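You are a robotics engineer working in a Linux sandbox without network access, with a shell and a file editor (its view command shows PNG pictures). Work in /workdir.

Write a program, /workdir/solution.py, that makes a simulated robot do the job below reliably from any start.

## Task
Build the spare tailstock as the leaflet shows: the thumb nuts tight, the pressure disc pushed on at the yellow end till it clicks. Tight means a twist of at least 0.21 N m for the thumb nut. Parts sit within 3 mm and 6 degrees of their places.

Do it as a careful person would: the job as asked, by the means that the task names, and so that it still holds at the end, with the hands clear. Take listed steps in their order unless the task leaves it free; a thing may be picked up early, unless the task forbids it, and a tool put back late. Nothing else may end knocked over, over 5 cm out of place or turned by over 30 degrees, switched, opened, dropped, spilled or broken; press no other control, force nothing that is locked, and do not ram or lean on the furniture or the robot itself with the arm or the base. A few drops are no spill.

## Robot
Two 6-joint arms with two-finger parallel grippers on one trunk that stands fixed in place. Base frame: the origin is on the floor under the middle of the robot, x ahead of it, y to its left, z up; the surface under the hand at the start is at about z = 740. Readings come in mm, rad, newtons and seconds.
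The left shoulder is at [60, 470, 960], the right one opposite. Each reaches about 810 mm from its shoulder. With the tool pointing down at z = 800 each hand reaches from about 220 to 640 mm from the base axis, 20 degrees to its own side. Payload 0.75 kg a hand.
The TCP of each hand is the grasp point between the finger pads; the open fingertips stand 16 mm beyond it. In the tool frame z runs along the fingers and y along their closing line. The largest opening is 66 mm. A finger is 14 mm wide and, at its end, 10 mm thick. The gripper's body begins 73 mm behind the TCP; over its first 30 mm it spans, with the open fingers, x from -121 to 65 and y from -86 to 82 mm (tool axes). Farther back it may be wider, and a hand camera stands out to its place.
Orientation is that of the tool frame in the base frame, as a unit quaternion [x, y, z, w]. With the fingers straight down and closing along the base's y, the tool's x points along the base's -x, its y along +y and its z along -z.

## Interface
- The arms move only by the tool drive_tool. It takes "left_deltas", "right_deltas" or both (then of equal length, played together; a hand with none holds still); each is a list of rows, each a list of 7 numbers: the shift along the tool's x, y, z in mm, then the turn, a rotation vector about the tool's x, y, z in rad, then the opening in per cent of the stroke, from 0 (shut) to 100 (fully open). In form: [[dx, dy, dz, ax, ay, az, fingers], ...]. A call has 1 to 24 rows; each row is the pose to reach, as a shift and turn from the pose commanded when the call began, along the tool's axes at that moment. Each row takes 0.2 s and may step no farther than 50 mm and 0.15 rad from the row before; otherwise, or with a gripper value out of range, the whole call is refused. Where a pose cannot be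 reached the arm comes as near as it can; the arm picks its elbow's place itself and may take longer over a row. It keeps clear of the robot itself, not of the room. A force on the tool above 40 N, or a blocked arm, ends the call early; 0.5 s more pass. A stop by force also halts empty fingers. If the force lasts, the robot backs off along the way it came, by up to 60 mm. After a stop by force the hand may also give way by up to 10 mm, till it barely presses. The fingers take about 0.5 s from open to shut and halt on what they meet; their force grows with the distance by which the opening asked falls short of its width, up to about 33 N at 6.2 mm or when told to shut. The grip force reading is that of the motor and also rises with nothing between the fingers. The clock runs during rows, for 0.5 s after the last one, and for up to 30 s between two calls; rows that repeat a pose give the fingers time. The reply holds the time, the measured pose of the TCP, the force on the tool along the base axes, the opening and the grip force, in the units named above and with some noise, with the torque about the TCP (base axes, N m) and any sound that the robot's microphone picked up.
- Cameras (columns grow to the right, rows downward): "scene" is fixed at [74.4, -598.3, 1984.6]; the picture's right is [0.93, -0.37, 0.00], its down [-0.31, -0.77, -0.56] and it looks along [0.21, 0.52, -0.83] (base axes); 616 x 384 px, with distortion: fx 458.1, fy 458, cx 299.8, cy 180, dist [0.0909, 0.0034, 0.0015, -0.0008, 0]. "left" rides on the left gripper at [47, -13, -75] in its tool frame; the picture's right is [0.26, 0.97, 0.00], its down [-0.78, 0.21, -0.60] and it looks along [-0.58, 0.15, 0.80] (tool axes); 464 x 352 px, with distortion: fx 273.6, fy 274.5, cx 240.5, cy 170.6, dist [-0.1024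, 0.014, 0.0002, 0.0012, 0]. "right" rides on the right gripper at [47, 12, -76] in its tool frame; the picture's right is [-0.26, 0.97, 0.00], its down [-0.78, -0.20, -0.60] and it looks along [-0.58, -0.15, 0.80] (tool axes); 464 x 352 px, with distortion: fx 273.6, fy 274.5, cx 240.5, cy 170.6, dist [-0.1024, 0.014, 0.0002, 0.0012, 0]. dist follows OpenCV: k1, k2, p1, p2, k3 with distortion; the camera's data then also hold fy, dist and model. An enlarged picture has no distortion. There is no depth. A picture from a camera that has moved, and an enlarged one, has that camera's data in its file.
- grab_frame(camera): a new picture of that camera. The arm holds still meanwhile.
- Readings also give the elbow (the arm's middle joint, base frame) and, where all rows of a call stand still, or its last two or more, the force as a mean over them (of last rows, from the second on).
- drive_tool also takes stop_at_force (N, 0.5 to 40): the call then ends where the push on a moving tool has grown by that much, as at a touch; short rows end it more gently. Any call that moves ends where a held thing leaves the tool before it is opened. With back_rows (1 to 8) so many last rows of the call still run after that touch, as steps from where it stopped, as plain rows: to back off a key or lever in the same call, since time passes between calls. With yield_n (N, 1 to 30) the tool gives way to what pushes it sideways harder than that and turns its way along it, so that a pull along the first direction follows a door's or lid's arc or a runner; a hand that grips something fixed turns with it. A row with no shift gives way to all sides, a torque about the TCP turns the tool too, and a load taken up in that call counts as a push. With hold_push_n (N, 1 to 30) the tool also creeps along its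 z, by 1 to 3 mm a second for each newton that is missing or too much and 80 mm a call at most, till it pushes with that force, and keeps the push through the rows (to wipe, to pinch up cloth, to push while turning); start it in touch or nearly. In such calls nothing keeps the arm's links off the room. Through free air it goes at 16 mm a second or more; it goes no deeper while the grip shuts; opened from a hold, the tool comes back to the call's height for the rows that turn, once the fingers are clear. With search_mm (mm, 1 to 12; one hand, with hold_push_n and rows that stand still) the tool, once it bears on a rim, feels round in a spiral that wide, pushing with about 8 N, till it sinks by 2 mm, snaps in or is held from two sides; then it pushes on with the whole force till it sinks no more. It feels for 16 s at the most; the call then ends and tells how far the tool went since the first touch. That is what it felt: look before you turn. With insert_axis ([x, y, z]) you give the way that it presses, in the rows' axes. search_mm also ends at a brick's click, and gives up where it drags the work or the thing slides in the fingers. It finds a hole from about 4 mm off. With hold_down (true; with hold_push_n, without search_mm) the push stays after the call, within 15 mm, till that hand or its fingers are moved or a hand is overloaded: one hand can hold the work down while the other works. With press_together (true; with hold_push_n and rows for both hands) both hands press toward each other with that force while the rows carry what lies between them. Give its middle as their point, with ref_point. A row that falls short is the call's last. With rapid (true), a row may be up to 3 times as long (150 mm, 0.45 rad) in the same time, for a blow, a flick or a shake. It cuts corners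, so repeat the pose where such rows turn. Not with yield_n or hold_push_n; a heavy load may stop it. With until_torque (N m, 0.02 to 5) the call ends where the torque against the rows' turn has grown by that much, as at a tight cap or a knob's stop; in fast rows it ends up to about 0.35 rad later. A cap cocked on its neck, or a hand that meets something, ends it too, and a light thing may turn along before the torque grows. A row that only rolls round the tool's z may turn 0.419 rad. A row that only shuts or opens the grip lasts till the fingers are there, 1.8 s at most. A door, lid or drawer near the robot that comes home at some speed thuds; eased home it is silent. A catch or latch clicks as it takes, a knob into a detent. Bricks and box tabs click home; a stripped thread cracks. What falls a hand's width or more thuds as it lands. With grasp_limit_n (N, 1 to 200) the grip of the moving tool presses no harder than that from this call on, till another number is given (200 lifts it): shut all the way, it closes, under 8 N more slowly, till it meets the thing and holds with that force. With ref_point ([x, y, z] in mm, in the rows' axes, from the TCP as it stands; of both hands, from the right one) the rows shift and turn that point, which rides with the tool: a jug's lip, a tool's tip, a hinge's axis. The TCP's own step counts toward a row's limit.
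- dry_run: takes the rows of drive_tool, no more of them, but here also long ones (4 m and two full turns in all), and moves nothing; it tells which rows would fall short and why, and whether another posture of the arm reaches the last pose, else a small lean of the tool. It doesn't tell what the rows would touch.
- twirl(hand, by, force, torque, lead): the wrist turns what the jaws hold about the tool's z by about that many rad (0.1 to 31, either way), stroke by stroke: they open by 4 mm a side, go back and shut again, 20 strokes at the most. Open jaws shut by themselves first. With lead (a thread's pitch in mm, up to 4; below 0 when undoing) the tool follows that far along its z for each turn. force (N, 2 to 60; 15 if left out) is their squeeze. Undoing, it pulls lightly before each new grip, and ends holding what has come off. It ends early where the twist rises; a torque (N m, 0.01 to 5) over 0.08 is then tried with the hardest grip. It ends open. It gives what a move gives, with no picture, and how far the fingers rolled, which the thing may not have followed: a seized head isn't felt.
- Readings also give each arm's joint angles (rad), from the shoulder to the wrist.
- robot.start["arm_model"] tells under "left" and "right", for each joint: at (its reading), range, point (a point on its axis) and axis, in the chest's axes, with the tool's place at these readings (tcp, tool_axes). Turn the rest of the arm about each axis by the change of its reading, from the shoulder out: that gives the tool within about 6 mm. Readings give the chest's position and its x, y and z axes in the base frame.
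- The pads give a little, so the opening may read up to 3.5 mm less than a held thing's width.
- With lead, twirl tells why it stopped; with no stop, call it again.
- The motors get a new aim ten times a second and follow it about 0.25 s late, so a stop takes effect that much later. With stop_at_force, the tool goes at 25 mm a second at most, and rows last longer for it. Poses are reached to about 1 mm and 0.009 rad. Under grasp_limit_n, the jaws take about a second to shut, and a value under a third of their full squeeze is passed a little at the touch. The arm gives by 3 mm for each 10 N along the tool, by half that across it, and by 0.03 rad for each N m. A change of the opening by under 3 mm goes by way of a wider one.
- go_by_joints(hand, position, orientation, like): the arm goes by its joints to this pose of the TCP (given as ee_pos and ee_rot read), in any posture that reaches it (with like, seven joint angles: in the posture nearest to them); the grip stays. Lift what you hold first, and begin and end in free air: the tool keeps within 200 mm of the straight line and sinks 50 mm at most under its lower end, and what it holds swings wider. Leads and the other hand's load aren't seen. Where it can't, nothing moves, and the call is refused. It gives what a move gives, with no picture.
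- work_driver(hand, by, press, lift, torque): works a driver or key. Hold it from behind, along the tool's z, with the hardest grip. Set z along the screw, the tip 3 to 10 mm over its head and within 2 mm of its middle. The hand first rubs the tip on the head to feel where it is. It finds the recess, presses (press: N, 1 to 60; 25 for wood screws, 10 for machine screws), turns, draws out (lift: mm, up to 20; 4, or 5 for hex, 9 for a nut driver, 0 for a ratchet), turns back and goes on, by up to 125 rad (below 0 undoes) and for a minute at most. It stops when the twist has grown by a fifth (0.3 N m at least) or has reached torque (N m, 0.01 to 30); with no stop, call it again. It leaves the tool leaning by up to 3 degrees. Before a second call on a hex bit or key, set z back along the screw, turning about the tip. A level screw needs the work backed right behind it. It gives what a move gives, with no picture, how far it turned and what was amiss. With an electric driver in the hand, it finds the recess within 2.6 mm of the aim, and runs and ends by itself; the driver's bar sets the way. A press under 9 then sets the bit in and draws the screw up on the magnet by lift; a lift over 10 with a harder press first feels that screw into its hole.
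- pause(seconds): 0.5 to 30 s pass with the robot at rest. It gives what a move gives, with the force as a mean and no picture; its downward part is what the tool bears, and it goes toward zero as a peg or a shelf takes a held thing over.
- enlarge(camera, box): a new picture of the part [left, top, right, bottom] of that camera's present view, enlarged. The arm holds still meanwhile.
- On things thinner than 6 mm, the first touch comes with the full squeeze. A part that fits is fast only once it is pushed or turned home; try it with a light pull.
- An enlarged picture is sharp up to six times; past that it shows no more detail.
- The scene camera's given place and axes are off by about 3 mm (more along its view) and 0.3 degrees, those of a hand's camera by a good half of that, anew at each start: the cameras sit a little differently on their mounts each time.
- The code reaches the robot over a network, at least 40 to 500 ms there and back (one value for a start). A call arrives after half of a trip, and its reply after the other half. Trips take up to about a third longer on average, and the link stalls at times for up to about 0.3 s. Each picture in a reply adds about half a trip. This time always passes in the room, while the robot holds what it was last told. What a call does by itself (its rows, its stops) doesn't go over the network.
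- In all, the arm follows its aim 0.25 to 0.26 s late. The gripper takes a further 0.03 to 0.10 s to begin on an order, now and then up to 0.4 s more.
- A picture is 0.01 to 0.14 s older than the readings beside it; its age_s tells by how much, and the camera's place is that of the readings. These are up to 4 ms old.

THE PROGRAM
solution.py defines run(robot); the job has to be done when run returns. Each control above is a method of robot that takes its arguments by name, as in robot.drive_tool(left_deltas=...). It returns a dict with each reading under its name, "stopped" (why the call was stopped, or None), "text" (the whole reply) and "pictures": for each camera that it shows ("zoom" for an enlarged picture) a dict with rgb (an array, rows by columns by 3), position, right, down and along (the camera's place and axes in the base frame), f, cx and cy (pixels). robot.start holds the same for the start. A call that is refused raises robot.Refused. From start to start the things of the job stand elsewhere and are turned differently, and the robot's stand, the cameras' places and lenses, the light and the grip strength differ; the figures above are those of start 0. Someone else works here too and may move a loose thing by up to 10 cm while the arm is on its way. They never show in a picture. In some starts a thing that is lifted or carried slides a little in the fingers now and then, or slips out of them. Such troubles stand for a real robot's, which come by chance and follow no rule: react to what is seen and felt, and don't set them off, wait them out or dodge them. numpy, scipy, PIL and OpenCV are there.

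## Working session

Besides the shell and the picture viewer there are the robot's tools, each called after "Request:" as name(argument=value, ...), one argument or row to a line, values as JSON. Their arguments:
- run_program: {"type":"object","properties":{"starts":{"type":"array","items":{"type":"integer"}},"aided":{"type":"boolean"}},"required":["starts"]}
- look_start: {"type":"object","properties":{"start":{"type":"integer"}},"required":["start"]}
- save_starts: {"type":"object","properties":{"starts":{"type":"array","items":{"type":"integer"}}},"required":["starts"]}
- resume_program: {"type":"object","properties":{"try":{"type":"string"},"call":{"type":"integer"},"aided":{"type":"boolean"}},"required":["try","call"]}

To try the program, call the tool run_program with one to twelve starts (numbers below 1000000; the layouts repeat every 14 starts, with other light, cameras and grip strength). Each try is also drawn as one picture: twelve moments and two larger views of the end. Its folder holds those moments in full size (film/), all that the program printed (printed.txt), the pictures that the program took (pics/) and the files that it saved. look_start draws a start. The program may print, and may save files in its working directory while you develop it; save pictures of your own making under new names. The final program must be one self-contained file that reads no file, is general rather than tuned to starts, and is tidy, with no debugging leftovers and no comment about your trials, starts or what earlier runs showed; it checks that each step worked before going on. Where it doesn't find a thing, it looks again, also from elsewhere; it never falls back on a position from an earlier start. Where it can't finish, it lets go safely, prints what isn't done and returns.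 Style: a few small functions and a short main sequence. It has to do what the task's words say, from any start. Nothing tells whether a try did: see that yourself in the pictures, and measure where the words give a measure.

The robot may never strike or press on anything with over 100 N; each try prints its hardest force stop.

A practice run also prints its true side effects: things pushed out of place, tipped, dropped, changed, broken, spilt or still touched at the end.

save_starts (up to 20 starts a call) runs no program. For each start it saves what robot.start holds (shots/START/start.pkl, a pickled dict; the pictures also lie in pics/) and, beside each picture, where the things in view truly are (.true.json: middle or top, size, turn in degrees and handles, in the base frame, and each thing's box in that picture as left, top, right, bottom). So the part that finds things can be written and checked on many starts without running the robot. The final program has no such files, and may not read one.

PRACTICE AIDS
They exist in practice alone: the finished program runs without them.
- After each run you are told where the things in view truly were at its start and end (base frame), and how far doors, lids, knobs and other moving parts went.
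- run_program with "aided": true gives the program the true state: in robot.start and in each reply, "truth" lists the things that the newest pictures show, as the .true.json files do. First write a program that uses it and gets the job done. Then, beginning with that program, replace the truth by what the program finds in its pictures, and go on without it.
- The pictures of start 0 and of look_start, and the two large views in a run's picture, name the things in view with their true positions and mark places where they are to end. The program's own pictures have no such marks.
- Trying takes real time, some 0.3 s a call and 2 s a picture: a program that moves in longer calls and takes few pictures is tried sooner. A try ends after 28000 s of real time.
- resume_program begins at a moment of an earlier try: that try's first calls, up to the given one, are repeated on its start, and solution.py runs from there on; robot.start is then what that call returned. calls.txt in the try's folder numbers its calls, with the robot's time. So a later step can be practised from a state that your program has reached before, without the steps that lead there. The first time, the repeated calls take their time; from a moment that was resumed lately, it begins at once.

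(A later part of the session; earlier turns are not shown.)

```bash
cd /workdir; cat src/a_geom* src/b_parts*
```

```text
from functools import cached_property, lru_cache
from itertools import product
from types import SimpleNamespace

import cv2
import numpy as np
from scipy.sparse.csgraph import dijkstra
from scipy.spatial import ConvexHull, KDTree
from scipy.spatial.transform import Rotation

# ------------------------------------------------------------------ poses and solids

X, Y, Z = np.eye(3)
HALF, FULL = np.pi, 2 * np.pi
RANDOM = np.random.default_rng(0)


def pose(shift=(0, 0, 0), turn=(0, 0, 0)):
    """A 4 x 4 pose from a shift (mm) and a rotation vector (rad)."""
    T = np.eye(4)
    T[:3, 3] = shift
    if any(turn):
        T[:3, :3] = cv2.Rodrigues(np.array(turn, float))[0]
    return T


def turned(axis, angle):
    return pose(turn=np.multiply(axis, angle))


def shifted(T, shift):
    return pose(shift) @ T


def inv(T):
    out = np.eye(4)
    out[:3, :3] = T[:3, :3].T
    out[:3, 3] = -T[:3, :3].T @ T[:3, 3]
    return out


def apply(T, points):
    return np.asarray(points) @ T[:3, :3].T + T[:3, 3]


def twist(T):
    """Shift and rotation vector of a pose, as six numbers."""
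    return np.r_[T[:3, 3], Rotation.from_matrix(T[:3, :3]).as_rotvec()]


def untwist(six):
    return pose(six[:3], six[3:])


def norm(v, axis=-1):
    return np.linalg.norm(v, axis=axis)


def unit(v):
    return v / np.maximum(np.linalg.norm(v, axis=-1, keepdims=True), 1e-9)


def box(xs, ys, zs):
    return np.array([(x, y, z) for x in xs for y in ys for z in zs], float)


def prism(outline, ys):
    """A convex outline of (x, z) points, drawn out along y."""
    return np.array([(x, y, z) for x, z in outline for y in ys], float)


def lathe(profile, at=(0, 0), sides=24):
    """A convex profile of (radius, height) points, spun round an upright axis."""
    rim = np.exp(2j * np.pi * np.arange(sides) / sides) * 2 / (1 + np.cos(np.pi / sides))
    return np.array([(at[0] + r * p.real, at[1] + r * p.imag, h) for r, h in profile for p in rim])


def both_sides(points, axis=0):
    return [points, points * (1 - 2 * np.eye(3)[axis])]


class Solid:
    """A union of convex pieces; each piece is given as (points, paint)."""

    def __init__(self, pieces):
        self.pieces = pieces
        self.vertices = np.vstack([points for points, _ in pieces])
        self.splits = np.cumsum([len(points) for points, _ in pieces])[:-1]
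        self.paints = np.array([paint for _, paint in pieces])
        planes, edges, normals, base = [], [], [], 0
        for points, _ in pieces:
            hull = ConvexHull(points)
            faces = hull.equations
            planes.append(faces[np.unique(faces.round(4) + 0.0, axis=0, return_index=True)[1]])
            for i, around in enumerate(hull.neighbors):
                for k, j in enumerate(around):
                    if j > i and faces[i, :3] @ faces[j, :3] < 0.99999:
                        edges.append(base + np.delete(hull.simplices[i], k))
                        normals.append(faces[[i, j], :3])
            base += len(points)
        self.planes = np.vstack(planes).astype(np.float32)
        self.owner = np.repeat(np.arange(len(planes)), [len(p) for p in planes])
        self.starts = np.flatnonzero(np.diff(self.owner, prepend=-1))
        self.edges, self.normals = np.array(edges), np.array(normals)
        self.sharp = np.sum(self.normals[:, 0] * self.normals[:, 1], 1) < 0.88
        self.centre = (self.vertices.min(0) + self.vertices.max(0)) / 2
        self.radius = norm(self.vertices - self.centre).max()

    @cached_property
    def cloud(self):
        """Points all over the surface, crowded toward the edges."""
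        triangles = np.vstack([points[ConvexHull(points).simplices] for points, _ in self.pieces])
        sides = triangles - np.roll(triangles, 1, 1)
        counts = norm(np.cross(sides[:, 0], sides[:, 1])) / 40 + norm(sides).max(1) / 20
        triangles = np.repeat(triangles, np.int32(counts + RANDOM.random(len(counts))), 0)
        return np.vstack([self.vertices, np.einsum('ni,nij->nj', RANDOM.dirichlet([0.4] * 3, len(triangles)), triangles)])

    @cached_property
    def corners(self):
        return self.vertices[ConvexHull(self.vertices).vertices]

    def bottom(self, T):
        return (self.vertices @ T[2, :3]).min() + T[2, 3]

    def cast(self, eye, rays):
        """Distance, face normal and paint where unit rays from the eye first meet the solid."""
        depth, normal, paint = np.full(len(rays), 1e6), np.zeros((len(rays), 3)), np.full(len(rays), -1)
        near = np.flatnonzero(norm(np.cross(rays, self.centre - eye)) < self.radius)
        if len(near):
            slope = self.planes[:, :3] @ rays[near].T.astype(np.float32) + np.float32(1e-12)
            t = -(self.planes[:, :3] @ eye + self.planes[:, 3]).astype(np.float32)[:, None] / slope
            entries = np.where(slope < 0, t, np.float32(-1e9))
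            entry = np.maximum.reduceat(entries, self.starts)
            leave = np.minimum.reduceat(np.where(slope < 0, np.float32(1e9), t), self.starts)
            entry[(entry > leave) | (entry < 0)] = 1e6
            piece = entry.argmin(0)
            depth[near] = entry.min(0)
            normal[near] = self.planes[np.where(self.owner[:, None] == piece, entries, -2e9).argmax(0), :3]
            paint[near] = self.paints[piece]
        return depth, normal, np.where(depth < 1e6, paint, -1)

    def outline(self, eye, step):
        """Points along the creases and contours that face the eye, as (edge's ends, share of the way)."""
        a, b = self.vertices[self.edges[:, 0]], self.vertices[self.edges[:, 1]]
        front = np.einsum('ijk,ik->ij', self.normals, eye - a) > 0
        shown = np.flatnonzero((front[:, 0] != front[:, 1]) | (self.sharp & front.any(1)))
        ends = np.cumsum(norm(np.cross(b[shown] - a[shown], unit(a[shown] - eye))))
        along = np.arange(step / 2, ends[-1], step)
        which = np.searchsorted(ends, along)
        lengths = np.diff(ends, prepend=0)[which]
        return self.edges[shown[which]], (1 - (ends[which] - along) / lengths)[:, None]

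    def clearance(self, points):
        """Roughly how far each point lies outside the solid."""
        heights = self.planes[:, :3] @ points.T.astype(np.float32) + self.planes[:, 3:]
        return np.maximum.reduceat(heights, self.starts).min(0)


# ------------------------------------------------------------------ the things on the bench

TABLE = 740.0
GREEN, GOLD, WOOD, DARK, STEEL, BORE, SHINY, UNSURE, NOTHING = *range(8), -1
STUDS = [(x, y) for y in (50, -50) for x in (45, -45)]
PLATE_TOP, STUD_TOP, AXIS = 15.3, 81.7, 52.3


def painted(paint, *pieces):
    return [(points, paint) for points in pieces]


def plate_pieces():
    studs = [lathe([(3.9, 5), (3.9, STUD_TOP - 0.9), (3, STUD_TOP)], at, 12) for at in STUDS]
    bolts = [lathe([(6.3, 5), (6.3, 21)], (x, 86.7), 12) for x in (-62, 62)]
    return (painted(STEEL, box((-79.8, 79.8), (-87.6, 100), (0, PLATE_TOP))) + painted(SHINY, *studs, *bolts)
            + painted(GOLD, box((-79.8, 79.8), (-103.8, -87.6), (0, PLATE_TOP))))


def stud_holes(top):
    return painted(DARK, *both_sides(lathe([(4.9, top - 2), (4.9, top + 0.02)], (45, 0), 16)))


def block_pieces():
    foot = prism([(-70, 0), (70, 0), (70, 11.2), (60, 15.5), (-60, 15.5), (-70, 11.2)], (-14, 14))
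    tower = prism([(18.3, 5), (60, 5), (60, 15.5), (58, 42), (20.1, 42), (18.3, 39.4)], (-14, 14))
    return painted(GREEN, foot, box((-19, 19), (-14, 14), (5, 19.7)), *both_sides(tower)) + stud_holes(42)


def shell_pieces():
    bore = [(10.65 * np.cos(a), 20.8 - 10.65 * np.sin(a)) for a in np.linspace(0, np.pi, 9)]
    bed = [prism([p, q, (p[0], 3.7), (q[0], 3.7)], (-18.6, 18.6)) for p, q in zip(bore, bore[1:])]
    cheek = prism([(10.65, 0), (19.15, 0), (23, 3.85), (23, 20.8), (10.65, 20.8)], (14.7, 18.6))
    flange = [*both_sides(cheek), box((-11, 11), (14.7, 18.6), (0, 5))]
    wall = box((10.65, 17.15), (-15, 15), (3.7, 20.8))
    return painted(GOLD, *bed, *both_sides(wall), *flange, *[p * [1, -1, 1] for p in flange])


def cap_pieces():
    ear = box((18, 58), (-14, 14), (0, 13.7))
    haunch = prism([(18, 11), (30, 11), (30, 13.7), (22.5, 23.6), (18, 13.6)], (-14, 14))
    arch = [(22.5, 12.6), (22.5, 23.6), (15, 26.7), (7.5, 29), (0, 29.6)]
    crown = prism(arch + [(-x, z) for x, z in arch[:-1]], (-14, 14))
    nipple = [lathe([(r, 25), (r, top)], sides=12) for r, top in ((3.45, 32.3), (2.3, 37.4))]
    return painted(GREEN, *both_sides(ear), *both_sides(haunch), crown) + painted(SHINY, *nipple) + stud_holes(13.7)


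def nut_pieces():
    return (painted(STEEL, lathe([(8.4, 0), (8.4, 20)]), lathe([(13.6, 15), (13.6, 27)]))
            + painted(BORE, lathe([(5.1, -0.02), (5.1, 27.02)], sides=16)))


def spindle_pieces():
    collars = [lathe([(14, z - 4), (15, z - 3), (15, z + 3), (14, z + 4)]) for z in (-10.5, 41.5)]
    shaft = [lathe([(5.5, -92), (7, -90), (7, -70)]), lathe([(10, -76), (10, 92)])]
    return painted(DARK, *collars) + painted(SHINY, *shaft)


def disc_pieces():
    rim = lathe([(27, -11.5), (28, -10.5), (28, -0.5), (27, 0.5)], sides=32)
    return (painted(DARK, rim, lathe([(17, -3), (17, 17.5)], sides=32))
            + painted(STEEL, lathe([(15, -9), (15, -13.5), (11.2, -17.5)]))
            + painted(BORE, lathe([(8.7, 15), (8.7, 17.52)], sides=16)))


def board_pieces():
    pegs = [lathe([(3, 2), (3, 17)], (0, y), 8) for y in (-75, -25, 25, 75)]
    return painted(WOOD, box((-25, 25), (-100, 100), (0, 9))) + painted(UNSURE, *pegs)


class Kind(Solid):
    """A sort of thing: its shape and colours, how it may lie, and how it may be held.

    A lie is (tilt, span of distinct headings, whether a thing may be set down so).
    A hold is (point between the pads, how far beyond the TCP that point is, closing direction, width, cost).
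    """

    def __init__(self, name, pieces, count, colours, lies, holds=(), folds=2):
        super().__init__(pieces)
        self.name, self.count, self.colours, self.holds = name, count, colours, holds
        self.girth = int(np.sort(np.ptp(self.vertices, axis=0))[1] / 2)
        self.symmetries = np.array([turned(Z, FULL * k / folds) for k in range(folds)])
        tilted = [pose(turn=tilt) @ pose(-self.centre) for tilt, _, _ in lies]
        self.lies = [(shifted(T, Z * (TABLE - self.bottom(T))), *lie[1:]) for T, lie in zip(tilted, lies)]


UPRIGHT, FLIPPED, ON_SIDE, ON_END = 0 * X, HALF * X, -HALF / 2 * X, HALF / 2 * Y
PLATE = Kind('plate', plate_pieces(), 1, [STEEL, GOLD], [(UPRIGHT, FULL, False)])
STAND = Kind('spindle rest', painted(WOOD, box((-30, 30), (-150, 150), (0, 9))), 1, [WOOD], [(UPRIGHT, HALF, False)])
BOARD = Kind('nut board', board_pieces(), 1, [WOOD], [(UPRIGHT, HALF, False)])
BLOCK = Kind('block', block_pieces(), 2, [GREEN],
             [(UPRIGHT, HALF, True), (ON_SIDE, FULL, True), (FLIPPED, HALF, False)],
             [((0, 0, 13), 8, Y, 28, 0), ((38.7, 0, 29), 8, X, 40.5, 1)])
CAP = Kind('cap', cap_pieces(), 2, [GREEN], [(UPRIGHT, HALF, True), (ON_SIDE, FULL, False)], [((0, 0, 25.5), 9, Y, 28, 0)])
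SHELL = Kind('shell', shell_pieces(), 4, [GOLD],
             [(UPRIGHT, HALF, True), (FLIPPED, HALF, True), (ON_SIDE, FULL, True), (ON_END, FULL, True)],
             [((0, 0, 10.5), 9, Y, 37.2, 0), ((0, 0, 7), 9, X, 34.3, 0), ((0, 0, 12), 9, X, 34.3, 0.2)])
DISC = Kind('disc', disc_pieces(), 1, [STEEL], [(ON_SIDE, FULL, True), (UPRIGHT, 0, False), (FLIPPED, 0, True)],
            [((0, 0, -5.5), 10, X, 56, 0)], 36)
SPINDLE = Kind('spindle', spindle_pieces(), 1, [STEEL], [(ON_SIDE, FULL, True)], [((0, 0, 8), 8, X, 20, 0)], 36)
NUT = Kind('nut', nut_pieces(), 4, [STEEL],
           [(UPRIGHT, 0, True), (FLIPPED, 0, False), (ON_SIDE, FULL, True), (0.79 * ON_SIDE, FULL, False)],
           [((0, 0, 23.5), 8, X, 27.2, 0), ((0, 0, 20), 10, X, 27.2, 0.3), ((0, 0, 4), 10, X, 16.8, 0.5)], 24)
ON_STAND = {SPINDLE: (0, 44, 33), DISC: (0, -117, 37)}
FIXTURES = [PLATE, STAND, BOARD]
KINDS = [*FIXTURES, BLOCK, CAP, SHELL, DISC, SPINDLE, NUT]

STROKE = 66.1


@lru_cache
def hand(width, padded=False):
    """The hand in the tool's frame, open by this much; padded, with room to spare round the fingertips."""
    finger = np.vstack([box((-1.3, 8.4), (0, 2.4), [15.6]), box((-15.8, 16.6), (3.9, 20), [-25])])
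    if padded:
        finger = np.vstack([finger, box((-7, 8.4), (0, 10), [15.6])])
    knuckle = np.vstack([box((-16.5, 17.5), (3, 21), [-24]), box((-26, 31), (4, 28), (-43, -57)),
                         box((-21, 22), (5, 28), [-72])])
    palm = [box((-22, 22), (-84, 84), (-102, -72)), box((-40, 24), (-25, 25), (-205, -100)),
            box((20, 66), (-27, 27), (-92, -66)),
            prism([(-40, -135), (-90, -135), (-127, -110), (-113, -86), (-40, -100)], (-24, 24))]
    solid = Solid(painted(DARK, *both_sides(finger + Y * width / 2, 1))
                  + painted(UNSURE, *both_sides(knuckle + Y * width / 2, 1), *palm))
    solid.sharp[:] = False
    return solid


UPPER_ARM = Solid(painted(UNSURE, box((-45, 45), (-50, 50), (-100, 240)), box((-45, 105), (-60, 60), (230, 345))))
FOREARM = Solid(painted(UNSURE, box((-45, 320), (-45, 45), (-35, 35))))


class Seat:
    """A place in the tailstock: its pose on the plate, the way a part comes from, how far out along that way it
    first meets something, the seats whose parts it has to suit, and how much it matters that the hand is upright."""

    def __init__(self, name, kind, place, tilt=UPRIGHT, entries=(), on=(), way=Z, upright=0):
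        self.name, self.kind, self.pose, self.entries = name, kind, pose(place, tilt), entries
        self.on, self.way, self.upright, self.thing = on, way, upright, None


BLOCKS = [Seat('a block', BLOCK, (0, y, PLATE_TOP), entries=[66.4]) for y in (-50, 50)]
LOWER = [Seat('a lower shell', SHELL, (0, y, AXIS - 20.8), entries=[25.8], on=[below])
         for y, below in zip((-50, 50), BLOCKS)]
SHAFT = Seat('the spindle', SPINDLE, (0, -15.5, AXIS), ON_SIDE, entries=[15], on=LOWER)
UPPER_SHELLS = [Seat('an upper shell', SHELL, (0, y, AXIS + 20.8), FLIPPED, entries=[15, 5], on=[below])
                for y, below in zip((-50, 50), BLOCKS)]
CAPS = [Seat('a cap', CAP, (0, y, 57.3), entries=[24.4, 15.8], on=[below]) for y, below in zip((-50, 50), UPPER_SHELLS)]
NUTS = [Seat('a thumb nut', NUT, (x, y, 71), entries=[10.7], upright=120) for x, y in STUDS]
END = Seat('the pressure disc', DISC, (0, -109, AXIS), ON_SIDE, entries=[16], on=[SHAFT], way=-Y)
SEATS = [*BLOCKS, *LOWER, SHAFT, *UPPER_SHELLS, *CAPS, *NUTS, END]
```

```bash
cd /workdir; cat src/d_arm*
```

```text
# ------------------------------------------------------------------ the arms

UPPER, FORE, WRIST, KINK = np.hypot(300, 59.55), 300.0, 199.7, np.arctan2(59.55, 300)
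LINKS = [(np.eye(4), Z), (np.eye(4), Y), (pose((59.55, 0, 300), -HALF / 2 * Y), Y),
         (pose(200 * X), X), (pose(100 * X), Y), (pose(104.7 * X), X)]
FLANGE = pose(95 * X, HALF / 2 * Y)
LIMITS = np.array([[-2.9, -1.7, 0.1, -2.9, 0.25, -2.9], [2.9, 1.17, 2.6, 2.9, 2.1, 2.9]])
FULL_REACH, CLEAR_HEIGHT = 601, TABLE + 125
DOWN = turned(Y, HALF)


class Trouble(Exception):
    """Something that keeps a step from being done."""


def link_frames(shoulder, q):
    """The frames of the six links and of the tool."""
    frames = [pose(shoulder)]
    for (link, axis), angle in zip(LINKS, q):
        frames.append(frames[-1] @ link @ turned(axis, angle))
    return np.array([*frames[1:], frames[-1] @ FLANGE])


def solve(shoulder, T):
    """Joint angles for one or many tool poses, or as near as the arm reaches, and the reach that each asks for."""
    wrist = T[..., :3, 3] - WRIST * T[..., :3, 2] - shoulder
    reach, waist = norm(wrist), np.arctan2(wrist[..., 1], wrist[..., 0])
    bend = np.arccos((reach.clip(50, FULL_REACH) ** 2 - UPPER ** 2 - FORE ** 2) / (2 * UPPER * FORE))
    lean = np.arccos(wrist[..., 2] / reach) - np.arctan2(FORE * np.sin(bend), UPPER + FORE * np.cos(bend))
    outward = np.stack([np.cos(waist), np.sin(waist), 0 * waist], -1)
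    along = np.sin(lean + bend)[..., None] * outward + np.cos(lean + bend)[..., None] * Z
    across = np.cross(Z, outward)
    M = np.stack([along, across, np.cross(along, across)], -2) @ T[..., :3, :3]
    return np.stack([waist, lean - KINK, bend + KINK, np.arctan2(M[..., 1, 2], -M[..., 2, 2]),
                     np.arccos(M[..., 0, 2].clip(-1, 1)), np.arctan2(M[..., 0, 1], -M[..., 0, 0])], -1), reach


def pieces_of(six, shift, turn):
    return int(max(norm(six[:3]) / shift, norm(six[3:]) / turn)) + 1


def straight(start, end, step=35):
    """Poses along a straight way, without the first."""
    way = twist(inv(start) @ end)
    count = pieces_of(way, step, 0.1)
    return [start @ untwist(way * (k + 1) / count) for k in range(count)]


class Arm:
    """One arm: where its tool truly is, and moves that allow for the errors and the friction of its joints."""

    def __init__(self, bench, side):
        self.bench, self.robot, self.belief, self.side = bench, bench.robot, bench.belief, side
        self.sign = 1 if side == 'left' else -1
        self.shoulder = np.array([60, 470 * self.sign, 960])
        self.offsets, self.slack = self.belief.free.pop(), self.belief.free.pop()
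        self.belief.renew(self.offsets, np.full(6, 0.035))
        self.q, self.opening, self.held, self.parked = np.zeros(6), 100, None, False
        self.learnt = np.zeros((2, 6))
        self.read(self.robot.start)
        self.lose_command()
        picture = self.robot.start['pictures'][side]
        self.camera = Camera(bench, side).put(inv(self.pose) @ frame_of(picture), loose(2, 0.005), self)

    def read(self, reply):
        q = np.delete(reply[f'{self.side}_joint angles'], 2) * [-self.sign, 1, 1, -self.sign, 1, -self.sign]
        self.belief.renew(self.slack, np.full(6, 0.002), 0.97 * np.exp(-norm(q - self.q) / 0.4))
        self.q, self.width = q, reply[f'{self.side}_gripper_width']

    @property
    def error(self):
        return self.belief.mean[self.offsets] + self.belief.mean[self.slack]

    @property
    def frames(self):
        return cached_frames(tuple(self.shoulder), tuple(self.q + self.error))

    @property
    def pose(self):
        return self.frames[-1]

    @property
    def centre(self):
        return self.pose[:3, 3]

    @property
    def kind(self):
        return hand(round(self.width * 2) / 2)

    def solids(self):
        return [(self.kind, self.pose), (UPPER_ARM, self.frames[1]), (FOREARM, self.frames[2])]

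    def motion(self, about):
        axes = np.array([frame[:3, :3] @ axis for frame, (_, axis) in zip(self.frames, LINKS)])
        out = np.zeros((6, len(self.belief.mean)))
        out[:, self.offsets] = out[:, self.slack] = np.c_[np.cross(axes, about - self.frames[:6, :3, 3]), axes].T
        return out

    def joints(self, T):
        """The readings at which the tool is truly at this pose."""
        return solve(self.shoulder, np.array(T))[0] - self.error

    def aim(self, q, way=0):
        """The command that brings the joints to these readings when they move that way (1, -1, or 0 at rest)."""
        out = UPPER * np.sin(q[1] + KINK) + FORE * np.sin(q[1] + q[2]) - 500
        sag = np.array([0, 25 + 0.058 * out, 6, 0, 1, 0]) / 1000
        friction = np.array([2.5, 19 + 0.024 * out, 8.5, 3, 4, 3]) / 1000
        learnt = self.learnt[0] * (1 - way) / 2 + self.learnt[1] * (1 + way) / 2
        return link_frames(self.shoulder, q - sag + way * friction + learnt)[-1]

    def lose_command(self):
        self.command, self.adrift = self.aim(self.q), True

    def regain_command(self):
        """In free air: make the commanded pose a known one again."""
        T = self.aim(self.q)
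        try:
            self.read(self.robot.go_by_joints(hand=self.side, position=T[:3, 3].tolist(),
                                              orientation=Rotation.from_matrix(T[:3, :3]).as_quat().tolist()))
            self.command, self.adrift = T, False
        except self.robot.Refused:
            pass

    def send(self, commands, **options):
        """Play commanded poses; tells whether they ran to their end."""
        rows = []
        for T in commands:
            last = rows[-1] if rows else self.command
            way = twist(inv(last) @ T)
            count = pieces_of(way, 48, 0.14)
            rows += [last @ untwist(way * (k + 1) / count) for k in range(count)]
        for first in range(0, len(rows), 24):
            deltas = [[*twist(inv(self.command) @ T).tolist(), self.opening] for T in rows[first:first + 24]]
            self.reply = self.robot.drive_tool(**{f'{self.side}_deltas': deltas}, **options)
            self.read(self.reply)
            self.command, self.parked = rows[first:first + 24][-1], False
            if self.reply['stopped']:
                self.command, self.adrift = link_frames(self.shoulder, self.q)[-1], True
                return False
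        return True

    def follow(self, path, learn=True, **options):
        """Go through these joint readings, leading each joint by its friction, and come to rest without strain."""
        steps = np.diff([self.q, *path], axis=0)
        ways = np.sign(steps) * (abs(steps) > 0.001 / len(path))
        commands = [self.aim(q, way) for q, way in zip(path, ways)]
        done = self.send([*commands, commands[-1], self.aim(path[-1])], **options)
        miss = self.q - path[-1]
        if self.adrift and abs(steps.sum(0)).max() > 0.03:
            self.lose_command()
        elif done and learn and abs(miss).max() < 0.03:
            self.learnt -= 0.5 * miss * (ways[-1] == [[-1], [1]]) * (abs(steps.sum(0)) > 0.002)
        return done

    def line(self, T, step=20, **options):
        return self.follow(self.joints(straight(self.pose, T, step)), **options)

    def settle(self, T, within=1.0, step=20):
        """Go straight to a pose in free air, and correct what is left."""
        for _ in range(4):
            if not self.line(T, step):
                return False
            miss = twist(inv(T) @ self.pose)
            if norm(miss[:3]) < within and norm(miss[3:]) < 0.012:
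                break
        return True

    def raised(self, T):
        """This pose, lifted till the hand and its load clear all that stands on the bench."""
        lowest = self.kind.bottom(T)
        if self.held:
            lowest = min(lowest, self.held.kind.bottom(T @ inv(self.pose) @ self.held.pose))
        return shifted(T, Z * max(0, CLEAR_HEIGHT - lowest))

    def travel(self, T):
        """Go up, over and down to a pose; where the hand has to turn, it does so away from the leaflet."""
        for other in self.bench.arms:
            if other is not self and not other.parked and not self.bench.parking:
                other.park()
        if self.adrift and self.line(self.raised(self.pose), learn=False):
            self.regain_command()
        ends = [self.raised(self.pose), self.raised(T)]
        turning = norm(twist(inv(self.pose) @ T)[3:]) > 0.4 or norm(self.centre - T[:3, 3]) > 200
        inner = [shifted(end, X * min(0, 500 - end[0, 3]) * turning) for end in ends]
        first, last = self.joints(inner)
        count = int(max(abs(last - first) / [0.075, 0.09, 0.12, 0.12, 0.12, 0.11])) + 1
        over = [self.raised(link_frames(self.shoulder, q + self.error)[-1]) for q in np.linspace(first, last, count + 1)]
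        legs = [(self.pose, ends[0]), (ends[0], inner[0]), (inner[1], ends[1]), (ends[1], T)]
        up, back, out, down = [straight(a, b) if norm((a - b)[:3, 3]) > 1 else [] for a, b in legs]
        return self.follow(self.joints(up + back + over[1:] + out + down))

    def park(self):
        """Go aside to where the arm hides least of the bench from the fixed camera."""
        def hiding(T):
            points = link_frames(self.shoulder, solve(self.shoulder, T)[0])[[1, 2, 4, 6], :3, 3]
            points = np.linspace(points[:-1], points[1:], 5).reshape(-1, 3)
            eye = self.bench.camera.pose[:3, 3]
            spots = eye + (points - eye) * (eye[2] - TABLE) / np.maximum(eye[2] - points[:, 2:], 50)
            return np.maximum(0, 110 - (abs(spots[:, :2] - [450, 40]) - [230, 560]).max(1)).sum()

        poses = [pose(self.shoulder, Z * self.sign * waist) @ pose((out, 0, -40)) @ DOWN
                 for waist, out in product((0.8, 1.1, 1.4, 1.7), (300, 380, 460))]
        self.bench.parking = True
        self.travel(min(poses, key=hiding))
        self.bench.parking, self.parked = False, True

    def press(self, way, force, **options):
        """Let the arm push that way by itself."""
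        self.send([self.command] * 3, hold_push_n=force, insert_axis=(way @ self.pose[:3, :3]).tolist(), **options)
        self.lose_command()

    def grip(self, width):
        self.opening = float(np.clip(100 * width / STROKE, 0, 100))
        self.send([self.command] * 3)


cached_frames = lru_cache(8)(link_frames)
```

```bash
cd /workdir; cat src/c_sight* src/e_bench*
```

```text
# ------------------------------------------------------------------ what is known, and how well

class Belief:
    """The errors of all joint readings, camera mounts and poses of things, kept by one Kalman filter."""

    def __init__(self, slots=30):
        self.mean, self.cov = np.zeros(6 * slots), np.zeros((6 * slots, 6 * slots))
        self.free = [slice(6 * i, 6 * i + 6) for i in range(slots)]

    def renew(self, slot, spread, keep=0.0):
        """Forget the six errors in this slot, all but the given share."""
        self.mean[slot] *= keep
        self.cov[slot] *= keep
        self.cov[:, slot] *= keep
        self.cov[slot, slot] += np.diag(np.square(spread)) * (1 - keep ** 2)


def loose(shift, turn):
    return np.repeat([shift, turn], 3)


def flat(shift, turn, height=0.1):
    return np.array([shift, shift, height, 0.001, 0.001, turn])


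class Body:
    """A thing or a camera that stands in the room or rides on a parent, at a pose that is not known exactly."""

    def __init__(self, belief, kind=None):
        self.belief, self.kind, self.slot = belief, kind, belief.free.pop()
        self.local = self.parent = self.seat = None

    def put(self, local, spread, parent=None):
        self.local, self.parent = local, parent
        self.pivot = apply(local, self.kind.centre) if self.kind else local[:3, 3]
        self.belief.renew(self.slot, spread)
        return self

    def loosen(self, spread):
        """Allow for a small unseen move."""
        self.belief.cov[self.slot, self.slot] += np.diag(np.square(spread))

    @property
    def base(self):
        return self.parent.pose if self.parent else np.eye(4)

    @property
    def pose(self):
        error = self.belief.mean[self.slot]
        return self.base @ pose(self.pivot + error[:3], error[3:]) @ shifted(self.local, -self.pivot)

    @property
    def centre(self):
        return apply(self.pose, self.kind.centre)

    def motion(self, about):
        """How each error of the belief shifts and turns this body at the given point."""
        out = self.parent.motion(about) if self.parent else np.zeros((6, len(self.belief.mean)))
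        base = self.base
        axes = base[:3, :3]
        out[:3, self.slot] = np.c_[axes, np.cross(axes.T, about - apply(base, self.pivot)).T]
        out[3:, self.slot] = np.c_[0 * axes, axes]
        return out


# ------------------------------------------------------------------ pictures

TRUST = np.array([1, 1, 0.7, 1, 1, 1, 0.3, 0, 1])
TINTED = np.eye(9, 4)


def frame_of(picture):
    u, _, v = np.linalg.svd(np.c_[picture['right'], picture['down'], picture['along']])
    T = pose(picture['position'])
    T[:3, :3] = u @ v
    return T


def lens_of(picture):
    return np.array([[picture['f'], 0, picture['cx'] - 0.5],
                     [0, picture.get('fy', picture['f']), picture['cy'] - 0.5], [0, 0, 1]])


def project(lens, points):
    pixels = points @ lens.T
    return pixels[..., :2] / np.maximum(pixels[..., 2:], 1e-3)


def on_level(frame, lens, pixels, height):
    """Where the rays of these pixels meet a level plane."""
    rays = np.c_[pixels, np.ones(len(pixels))] @ (frame[:3, :3] @ np.linalg.inv(lens)).T
    return frame[:3, 3] + rays * (height - frame[2, 3]) / np.minimum(rays[:, 2:], -1e-3)


def hues(colours):
    return np.log((colours[..., ::2] + 1.0) / (colours[..., 1:2] + 1.0))


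def bench_colour(picture):
    """The commonest hue where this camera looks at the bench, at a standard brightness."""
    rgb = cv2.blur(np.float32(picture['rgb']), (5, 5))
    rows, columns = np.nonzero(rgb.mean(2) > 60)
    spots = on_level(frame_of(picture), lens_of(picture), np.c_[columns, rows], TABLE)
    colours = rgb[rows, columns][(abs(spots[:, :2] - [450, 0]) < [200, 600]).all(1)]
    alike = (norm(hues(colours) - hue) < 0.03 for hue in hues(colours[::len(colours) // 60 + 1]))
    colour = np.median(colours[max(alike, key=np.sum)], 0)
    return colour * 140 / colour[1]


def exposure(rgb, colour):
    """How much brighter than the given colour the bench is in this picture."""
    rgb = cv2.blur(np.float32(rgb), (5, 5))[::4, ::4]
    bench = rgb[(norm(hues(rgb) - hues(colour)) < 0.035) & (rgb[..., 1] > 0.5 * colour[1])]
    return np.percentile(bench[:, 1], 65) / colour[1] if len(bench) > 200 else 1


def ramp(values, low, high):
    return np.clip((values - low) / (high - low), 0, 1)


class View:
    """One picture, with what is needed to lay the outlines of solids over it."""

    def __init__(self, picture, camera, aim=np.eye(4)):
        self.camera, self.aim, self.lens = camera, aim, lens_of(picture)
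        self.rgb = np.float32(picture['rgb'] / exposure(picture['rgb'], camera.colour))
        self.size = np.array(self.rgb.shape[1::-1])
        self.image = cv2.GaussianBlur(np.sqrt(self.rgb.clip(0) / 255), (0, 0), 0.6)
        shade = np.log((255 * self.image ** 2 + 10) / np.float32(camera.colour + 10))
        red, green, blue = cv2.split(shade)
        gold = ramp(green - blue, 0.26, 0.38) * ramp(red - green + 0.2 * ramp(green, 0.15, 0.3), 0.02, 0.08)
        self.tints = cv2.merge([ramp(green - red, 0.07, 0.19), gold, ramp(red - green, 0.06, 0.13) * (1 - gold),
                                ramp(green, 0, -1.3)])
        self.grey, self.light, self.fields = ramp(blue - red, 0.08, 0.16) * (1 - self.tints[..., GREEN]), green, []

    @property
    def frame(self):
        return self.camera.pose @ self.aim

    def pixels(self, points):
        return project(self.lens, apply(inv(self.frame), points))

    def field(self, level):
        """Gradients of the tints and the run of all edges, blurred by 2 ** level pixels."""
        if not self.fields:
            across, down = (cv2.Sobel(self.image, -1, *order) / 8 for order in ((1, 0), (0, 1)))
            run = np.dstack([(across ** 2 - down ** 2).sum(2), 2 * (across * down).sum(2)])
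            run *= 0.4 / (norm(run)[..., None] + 0.025 ** 2)
            slopes = [cv2.Sobel(self.tints, -1, *order) / 8 for order in ((1, 0), (0, 1))]
            self.fields = [cv2.GaussianBlur(np.dstack([*slopes, run]), (0, 0), 0.8)]
            self.fields.append(cv2.GaussianBlur(self.fields[0], (0, 0), 1.6) * 2)
        while len(self.fields) <= level:
            self.fields.append(cv2.GaussianBlur(self.fields[-1], (0, 0), 3)[::2, ::2] * 2)
        return self.fields[level], 2 ** max(level - 1, 0)

    def edges(self, solid, placed, others, about, step=4):
        """The visible edges of a placed solid: their pixels, normals, paints and flow under a small motion."""
        frame = self.frame
        T = inv(frame) @ placed
        eye = inv(T)[:3, 3]
        ends, share = solid.outline(eye, step * max(norm(eye - solid.centre), 80) / self.lens[0, 0])
        a, b = apply(T, solid.vertices[ends[:, 0]]), apply(T, solid.vertices[ends[:, 1]])
        points = a + (b - a) * share
        pixel = project(self.lens, points)
        inside = (points[:, 2] > 10) & (pixel > 3).all(1) & (pixel < self.size - 4).all(1)
        points, pixel, side = points[inside], pixel[inside], unit(np.cross(points, b - a)[inside])
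        rays = unit(np.vstack([points + 0.08 * side, points - 0.08 * side])) @ frame[:3, :3].T
        depth, normal, paint = first_hits(frame[:3, 3], rays, [(solid, placed), *others])
        depth, normal, paint = depth.reshape(2, -1) - norm(points), normal.reshape(2, -1, 3), paint.reshape(2, -1)
        differ = (abs(depth[0] - depth[1]) > 2) | (np.sum(normal[0] * normal[1], 1) < 0.88) | (paint[0] != paint[1])
        weight = TRUST[paint].min(0)
        shown = differ & (depth.max(0) > -0.6) & (abs(depth.min(0)) < 4) & (weight > 0)
        points, pixel = points[shown], pixel[shown]
        slope = (self.lens[:2] - pixel[:, :, None] * Z) / points[:, 2, None, None] @ frame[:3, :3].T
        lever = apply(frame, points) - about
        return SimpleNamespace(pixel=pixel, normal=unit(side[shown, :2]), paint=paint.T[shown], weight=weight[shown],
                               flow=np.dstack([slope, np.cross(lever[:, None], slope)]),
                               scale=self.lens[0, 0] / points[:, 2])

    def peaks(self, edges, reach):
        """Along each edge's normal: where the picture has edges, and how well their colours suit."""
        steps = np.arange(-reach - 2, reach + 2.1, 0.5)
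        spots = np.float32(edges.pixel[:, None] + steps[:, None] * edges.normal[:, None])
        along = np.float32(edges.normal[:, None, ::-1] * [1.2, -1.2])
        image = sum(cv2.remap(self.image, spots + k * along, None, cv2.INTER_CUBIC, None, cv2.BORDER_REPLICATE)
                    for k in (-1, 0, 1)) / 3
        slope = norm(image[:, 4:-2] - image[:, 2:-4])
        before, here, after = slope[:, :-2], slope[:, 1:-1], slope[:, 2:]
        peak = (here > before) & (here >= after)
        place = steps[4:-4] + peak * 0.25 * (after - before) / np.maximum(2 * here - after - before, 1e-6)
        tints = cv2.remap(self.tints, spots, None, cv2.INTER_LINEAR, None, cv2.BORDER_REPLICATE)
        ahead, behind = TINTED[edges.paint[:, 0]][:, None], TINTED[edges.paint[:, 1]][:, None]
        change = np.sum((tints[:, 8:] - tints[:, :-8]) * (ahead - behind), 2)
        same = np.sum(np.minimum(tints[:, 8:], tints[:, :-8]) * ahead, 2)
        plain = 1 - np.minimum(tints[:, 8:], tints[:, :-8])[..., :3].max(2)
        suits = np.where((ahead != behind).any(2), ramp(change, 0, 0.3), np.where(ahead.any(2), ramp(same, 0, 0.5), plain))
        return place, peak * suits * here ** 2 / (here ** 2 + 0.03 ** 2)

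    def search(self, edges, spread, draws=400):
        """The small motion within this spread that lays the edges best over the picture, and its merit."""
        some = slice(None, None, len(edges.pixel) // 120 + 1)
        pixel, normal, paint, weight = edges.pixel[some], edges.normal[some], edges.paint[some], edges.weight[some]
        change = TINTED[paint[:, 0]] - TINTED[paint[:, 1]]
        run = np.c_[normal[:, 0] ** 2 - normal[:, 1] ** 2, 2 * normal.prod(1)] * np.where(change.any(1), 0.3, 1)[:, None]
        wish = np.float32(np.c_[change * normal[:, :1], change * normal[:, 1:], run] * (weight / weight.sum())[:, None])
        root = np.linalg.cholesky(spread)
        flow = edges.flow[some].reshape(-1, 6) @ root
        _, sweep, turn = np.linalg.svd(flow / len(pixel) ** 0.5, full_matrices=False)
        root, flow = root @ turn.T, np.float32(flow @ turn.T)
        top = int(np.clip(np.log2(sweep[0] / 3), 0, 3))
        tries = RANDOM.normal(size=(draws, 6)) * 1.2
        for level in (top, *range(top, -1, -1), 0):
            field, shrink = self.field(level)
            spots = np.int32((np.float32(tries) @ flow.T + np.float32(pixel.ravel())) / shrink + 0.5)
            index = spots[:, 1::2].clip(0, len(field) - 1) * field.shape[1] + spots[:, ::2].clip(0, field.shape[1] - 1)
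            merit = 2.5 * field.reshape(-1, 10).take(index, 0).reshape(len(tries), -1) @ wish.ravel()
            order = np.argsort(np.sum(tries ** 2, 1) / 100 - merit)
            best = tries[order[:draws // 16]]
            stir = RANDOM.normal(size=(7 * len(best), 6)) * np.minimum(0.5, 0.6 * 2 ** level / (sweep + 1e-6))
            tries = np.vstack([best, np.repeat(best, 7, 0) + stir])
        return root @ best[0], merit[order[0]]


def first_hits(eye, rays, solids):
    depth, normal, paint = np.full(len(rays), 1e6), np.zeros((len(rays), 3)), np.full(len(rays), NOTHING)
    for solid, T in solids:
        near, facing, colour = solid.cast(apply(inv(T), eye), rays @ T[:3, :3])
        nearer = near < depth
        depth[nearer], normal[nearer], paint[nearer] = near[nearer], facing[nearer] @ T[:3, :3].T, colour[nearer]
    return depth, normal, paint


def nearest_edges(place, strength, shift, blur):
    pull = strength * np.exp(-0.5 * ((place - shift[:, None]) / blur) ** 2)
    total = pull.sum(1)
    return (pull * place).sum(1) / (total + 1e-9), total / (total + 0.15)


def fit(view, body, others, enough=0.45, search=True):
    """Lay a body over the picture and, if enough of its edges agree, learn from it.

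    Gives the share of the edges that agree, how many were in sight, and the pose found.
    """
    belief = body.belief
    before, about = belief.mean.copy(), body.centre
    link = body.motion(about) - view.camera.motion(about)
    ray = about - view.frame[:3, 3]
    bias = np.hypot(0.15, 0.6 * norm(ray) / view.lens[0, 0]) / body.kind.radius
    size_error = np.r_[ray * bias, 0, 0, 0]
    spread = link @ belief.cov @ link.T + np.diag(loose(0.12, bias) ** 2) + np.outer(size_error, size_error)
    gain = belief.cov @ link.T
    for blurs in [None] * search + [(2.5, 2, 1.5, 1.2), (1.2, 1, 0.8, 0.8)]:
        edges = view.edges(body.kind, body.pose, others, about)
        if edges.weight.sum() < 8:
            belief.mean = before
            return SimpleNamespace(share=0, seen=0, pose=body.pose)
        moved, step = link @ (belief.mean - before), np.zeros(6)
        if blurs is None:
            if np.einsum('nij,jk,nik', edges.flow, spread, edges.flow) / len(edges.flow) > 2 ** 2:
                step = view.search(edges, spread, 800)[0]
        else:
            rows = np.einsum('ni,nij->nj', edges.normal, edges.flow)
            peaks = view.peaks(edges, int(3 * blurs[0] + 1))
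            for blur in blurs:
                shift, agree = nearest_edges(*peaks, rows @ step, blur)
                weight = agree * edges.weight
                weight *= min(0.5, 30 / (weight.sum() + 1e-9)) / (0.4 ** 2 + (0.2 * edges.scale) ** 2)
                told = (rows.T * weight) @ rows
                step = np.linalg.solve(np.eye(6) + spread @ told, spread @ rows.T @ (weight * shift) - moved)
        belief.mean = before + gain @ np.linalg.solve(spread, moved + step)
    result = SimpleNamespace(share=np.average(agree, weights=edges.weight), seen=edges.weight.sum(), pose=body.pose)
    if result.share >= enough:
        belief.cov -= gain @ told @ np.linalg.solve(np.eye(6) + spread @ told, gain.T)
        belief.cov = (belief.cov + belief.cov.T) / 2
    else:
        belief.mean = before
    return result


# ------------------------------------------------------------------ the bench and its cameras

class Camera(Body):
    def __init__(self, bench, name):
        super().__init__(bench.belief)
        self.robot, self.name, self.first = bench.robot, name, bench.robot.start['pictures'][name]
        self.size, self.colour = np.array(self.first['rgb'].shape[1::-1]), None

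    def pixels(self, points):
        """Where points lie in the camera's own, distorted picture."""
        points = apply(inv(self.pose), points)
        plane = (points[:, :2] / points[:, 2:].clip(1)).clip(-1.2, 1.2)
        plane *= 1 + self.first['dist'][0] * norm(plane)[:, None] ** 2
        return project(lens_of(self.first), np.c_[plane, np.ones(len(plane))])

    def picture(self, points=None):
        """An enlarged picture that holds these points, as far as they are in view; else the whole view."""
        low, high = np.zeros(2), self.size
        if points is not None:
            pixels = self.pixels(points).clip(0, self.size)
            half = self.size * np.clip((np.ptp(pixels, axis=0) / self.size).max(), 1 / 6, 1) / 2
            middle = ((pixels.min(0) + pixels.max(0)) / 2).clip(half, self.size - half)
            low, high = middle - half, middle + half
        corners = np.r_[low, high].round().astype(int).tolist()
        picture = self.robot.enlarge(camera=self.name, box=corners)['pictures']['zoom']
        if self.colour is None:
            self.colour = bench_colour(picture)
        frame = self.pose
        return dict(picture, position=frame[:3, 3], right=frame[:3, 0], down=frame[:3, 1], along=frame[:3, 2])


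class Bench:
    """The robot, the things on the bench and all that is known of them."""

    def __init__(self, robot):
        self.robot, self.belief, self.parking = robot, Belief(), False
        self.things = [Body(self.belief, kind) for kind in KINDS for _ in range(kind.count)]
        self.plate = self.things[0]
        self.camera = Camera(self, 'scene')
        self.camera.put(frame_of(self.camera.first), np.zeros(6))
        self.arms = [Arm(self, side) for side in ('left', 'right')]

    def known(self, *kinds):
        return [thing for thing in self.things if thing.local is not None and thing.kind in (kinds or KINDS)]

    def lying(self, *kinds):
        """The known parts that are neither held nor built in."""
        return [thing for thing in self.known(*kinds) if not thing.parent and thing.kind not in FIXTURES]

    def solids(self, but=None):
        placed = [(thing.kind, thing.pose) for thing in self.known() if thing is not but]
        return placed + [solid for arm in self.arms if arm is not but for solid in arm.solids()]

    def cloud(self, but=None):
        return np.vstack([apply(thing.pose, thing.kind.cloud) for thing in self.known() if thing is not but])

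    def fit(self, view, body, **options):
        return fit(view, body, self.solids(but=body), **options)
```

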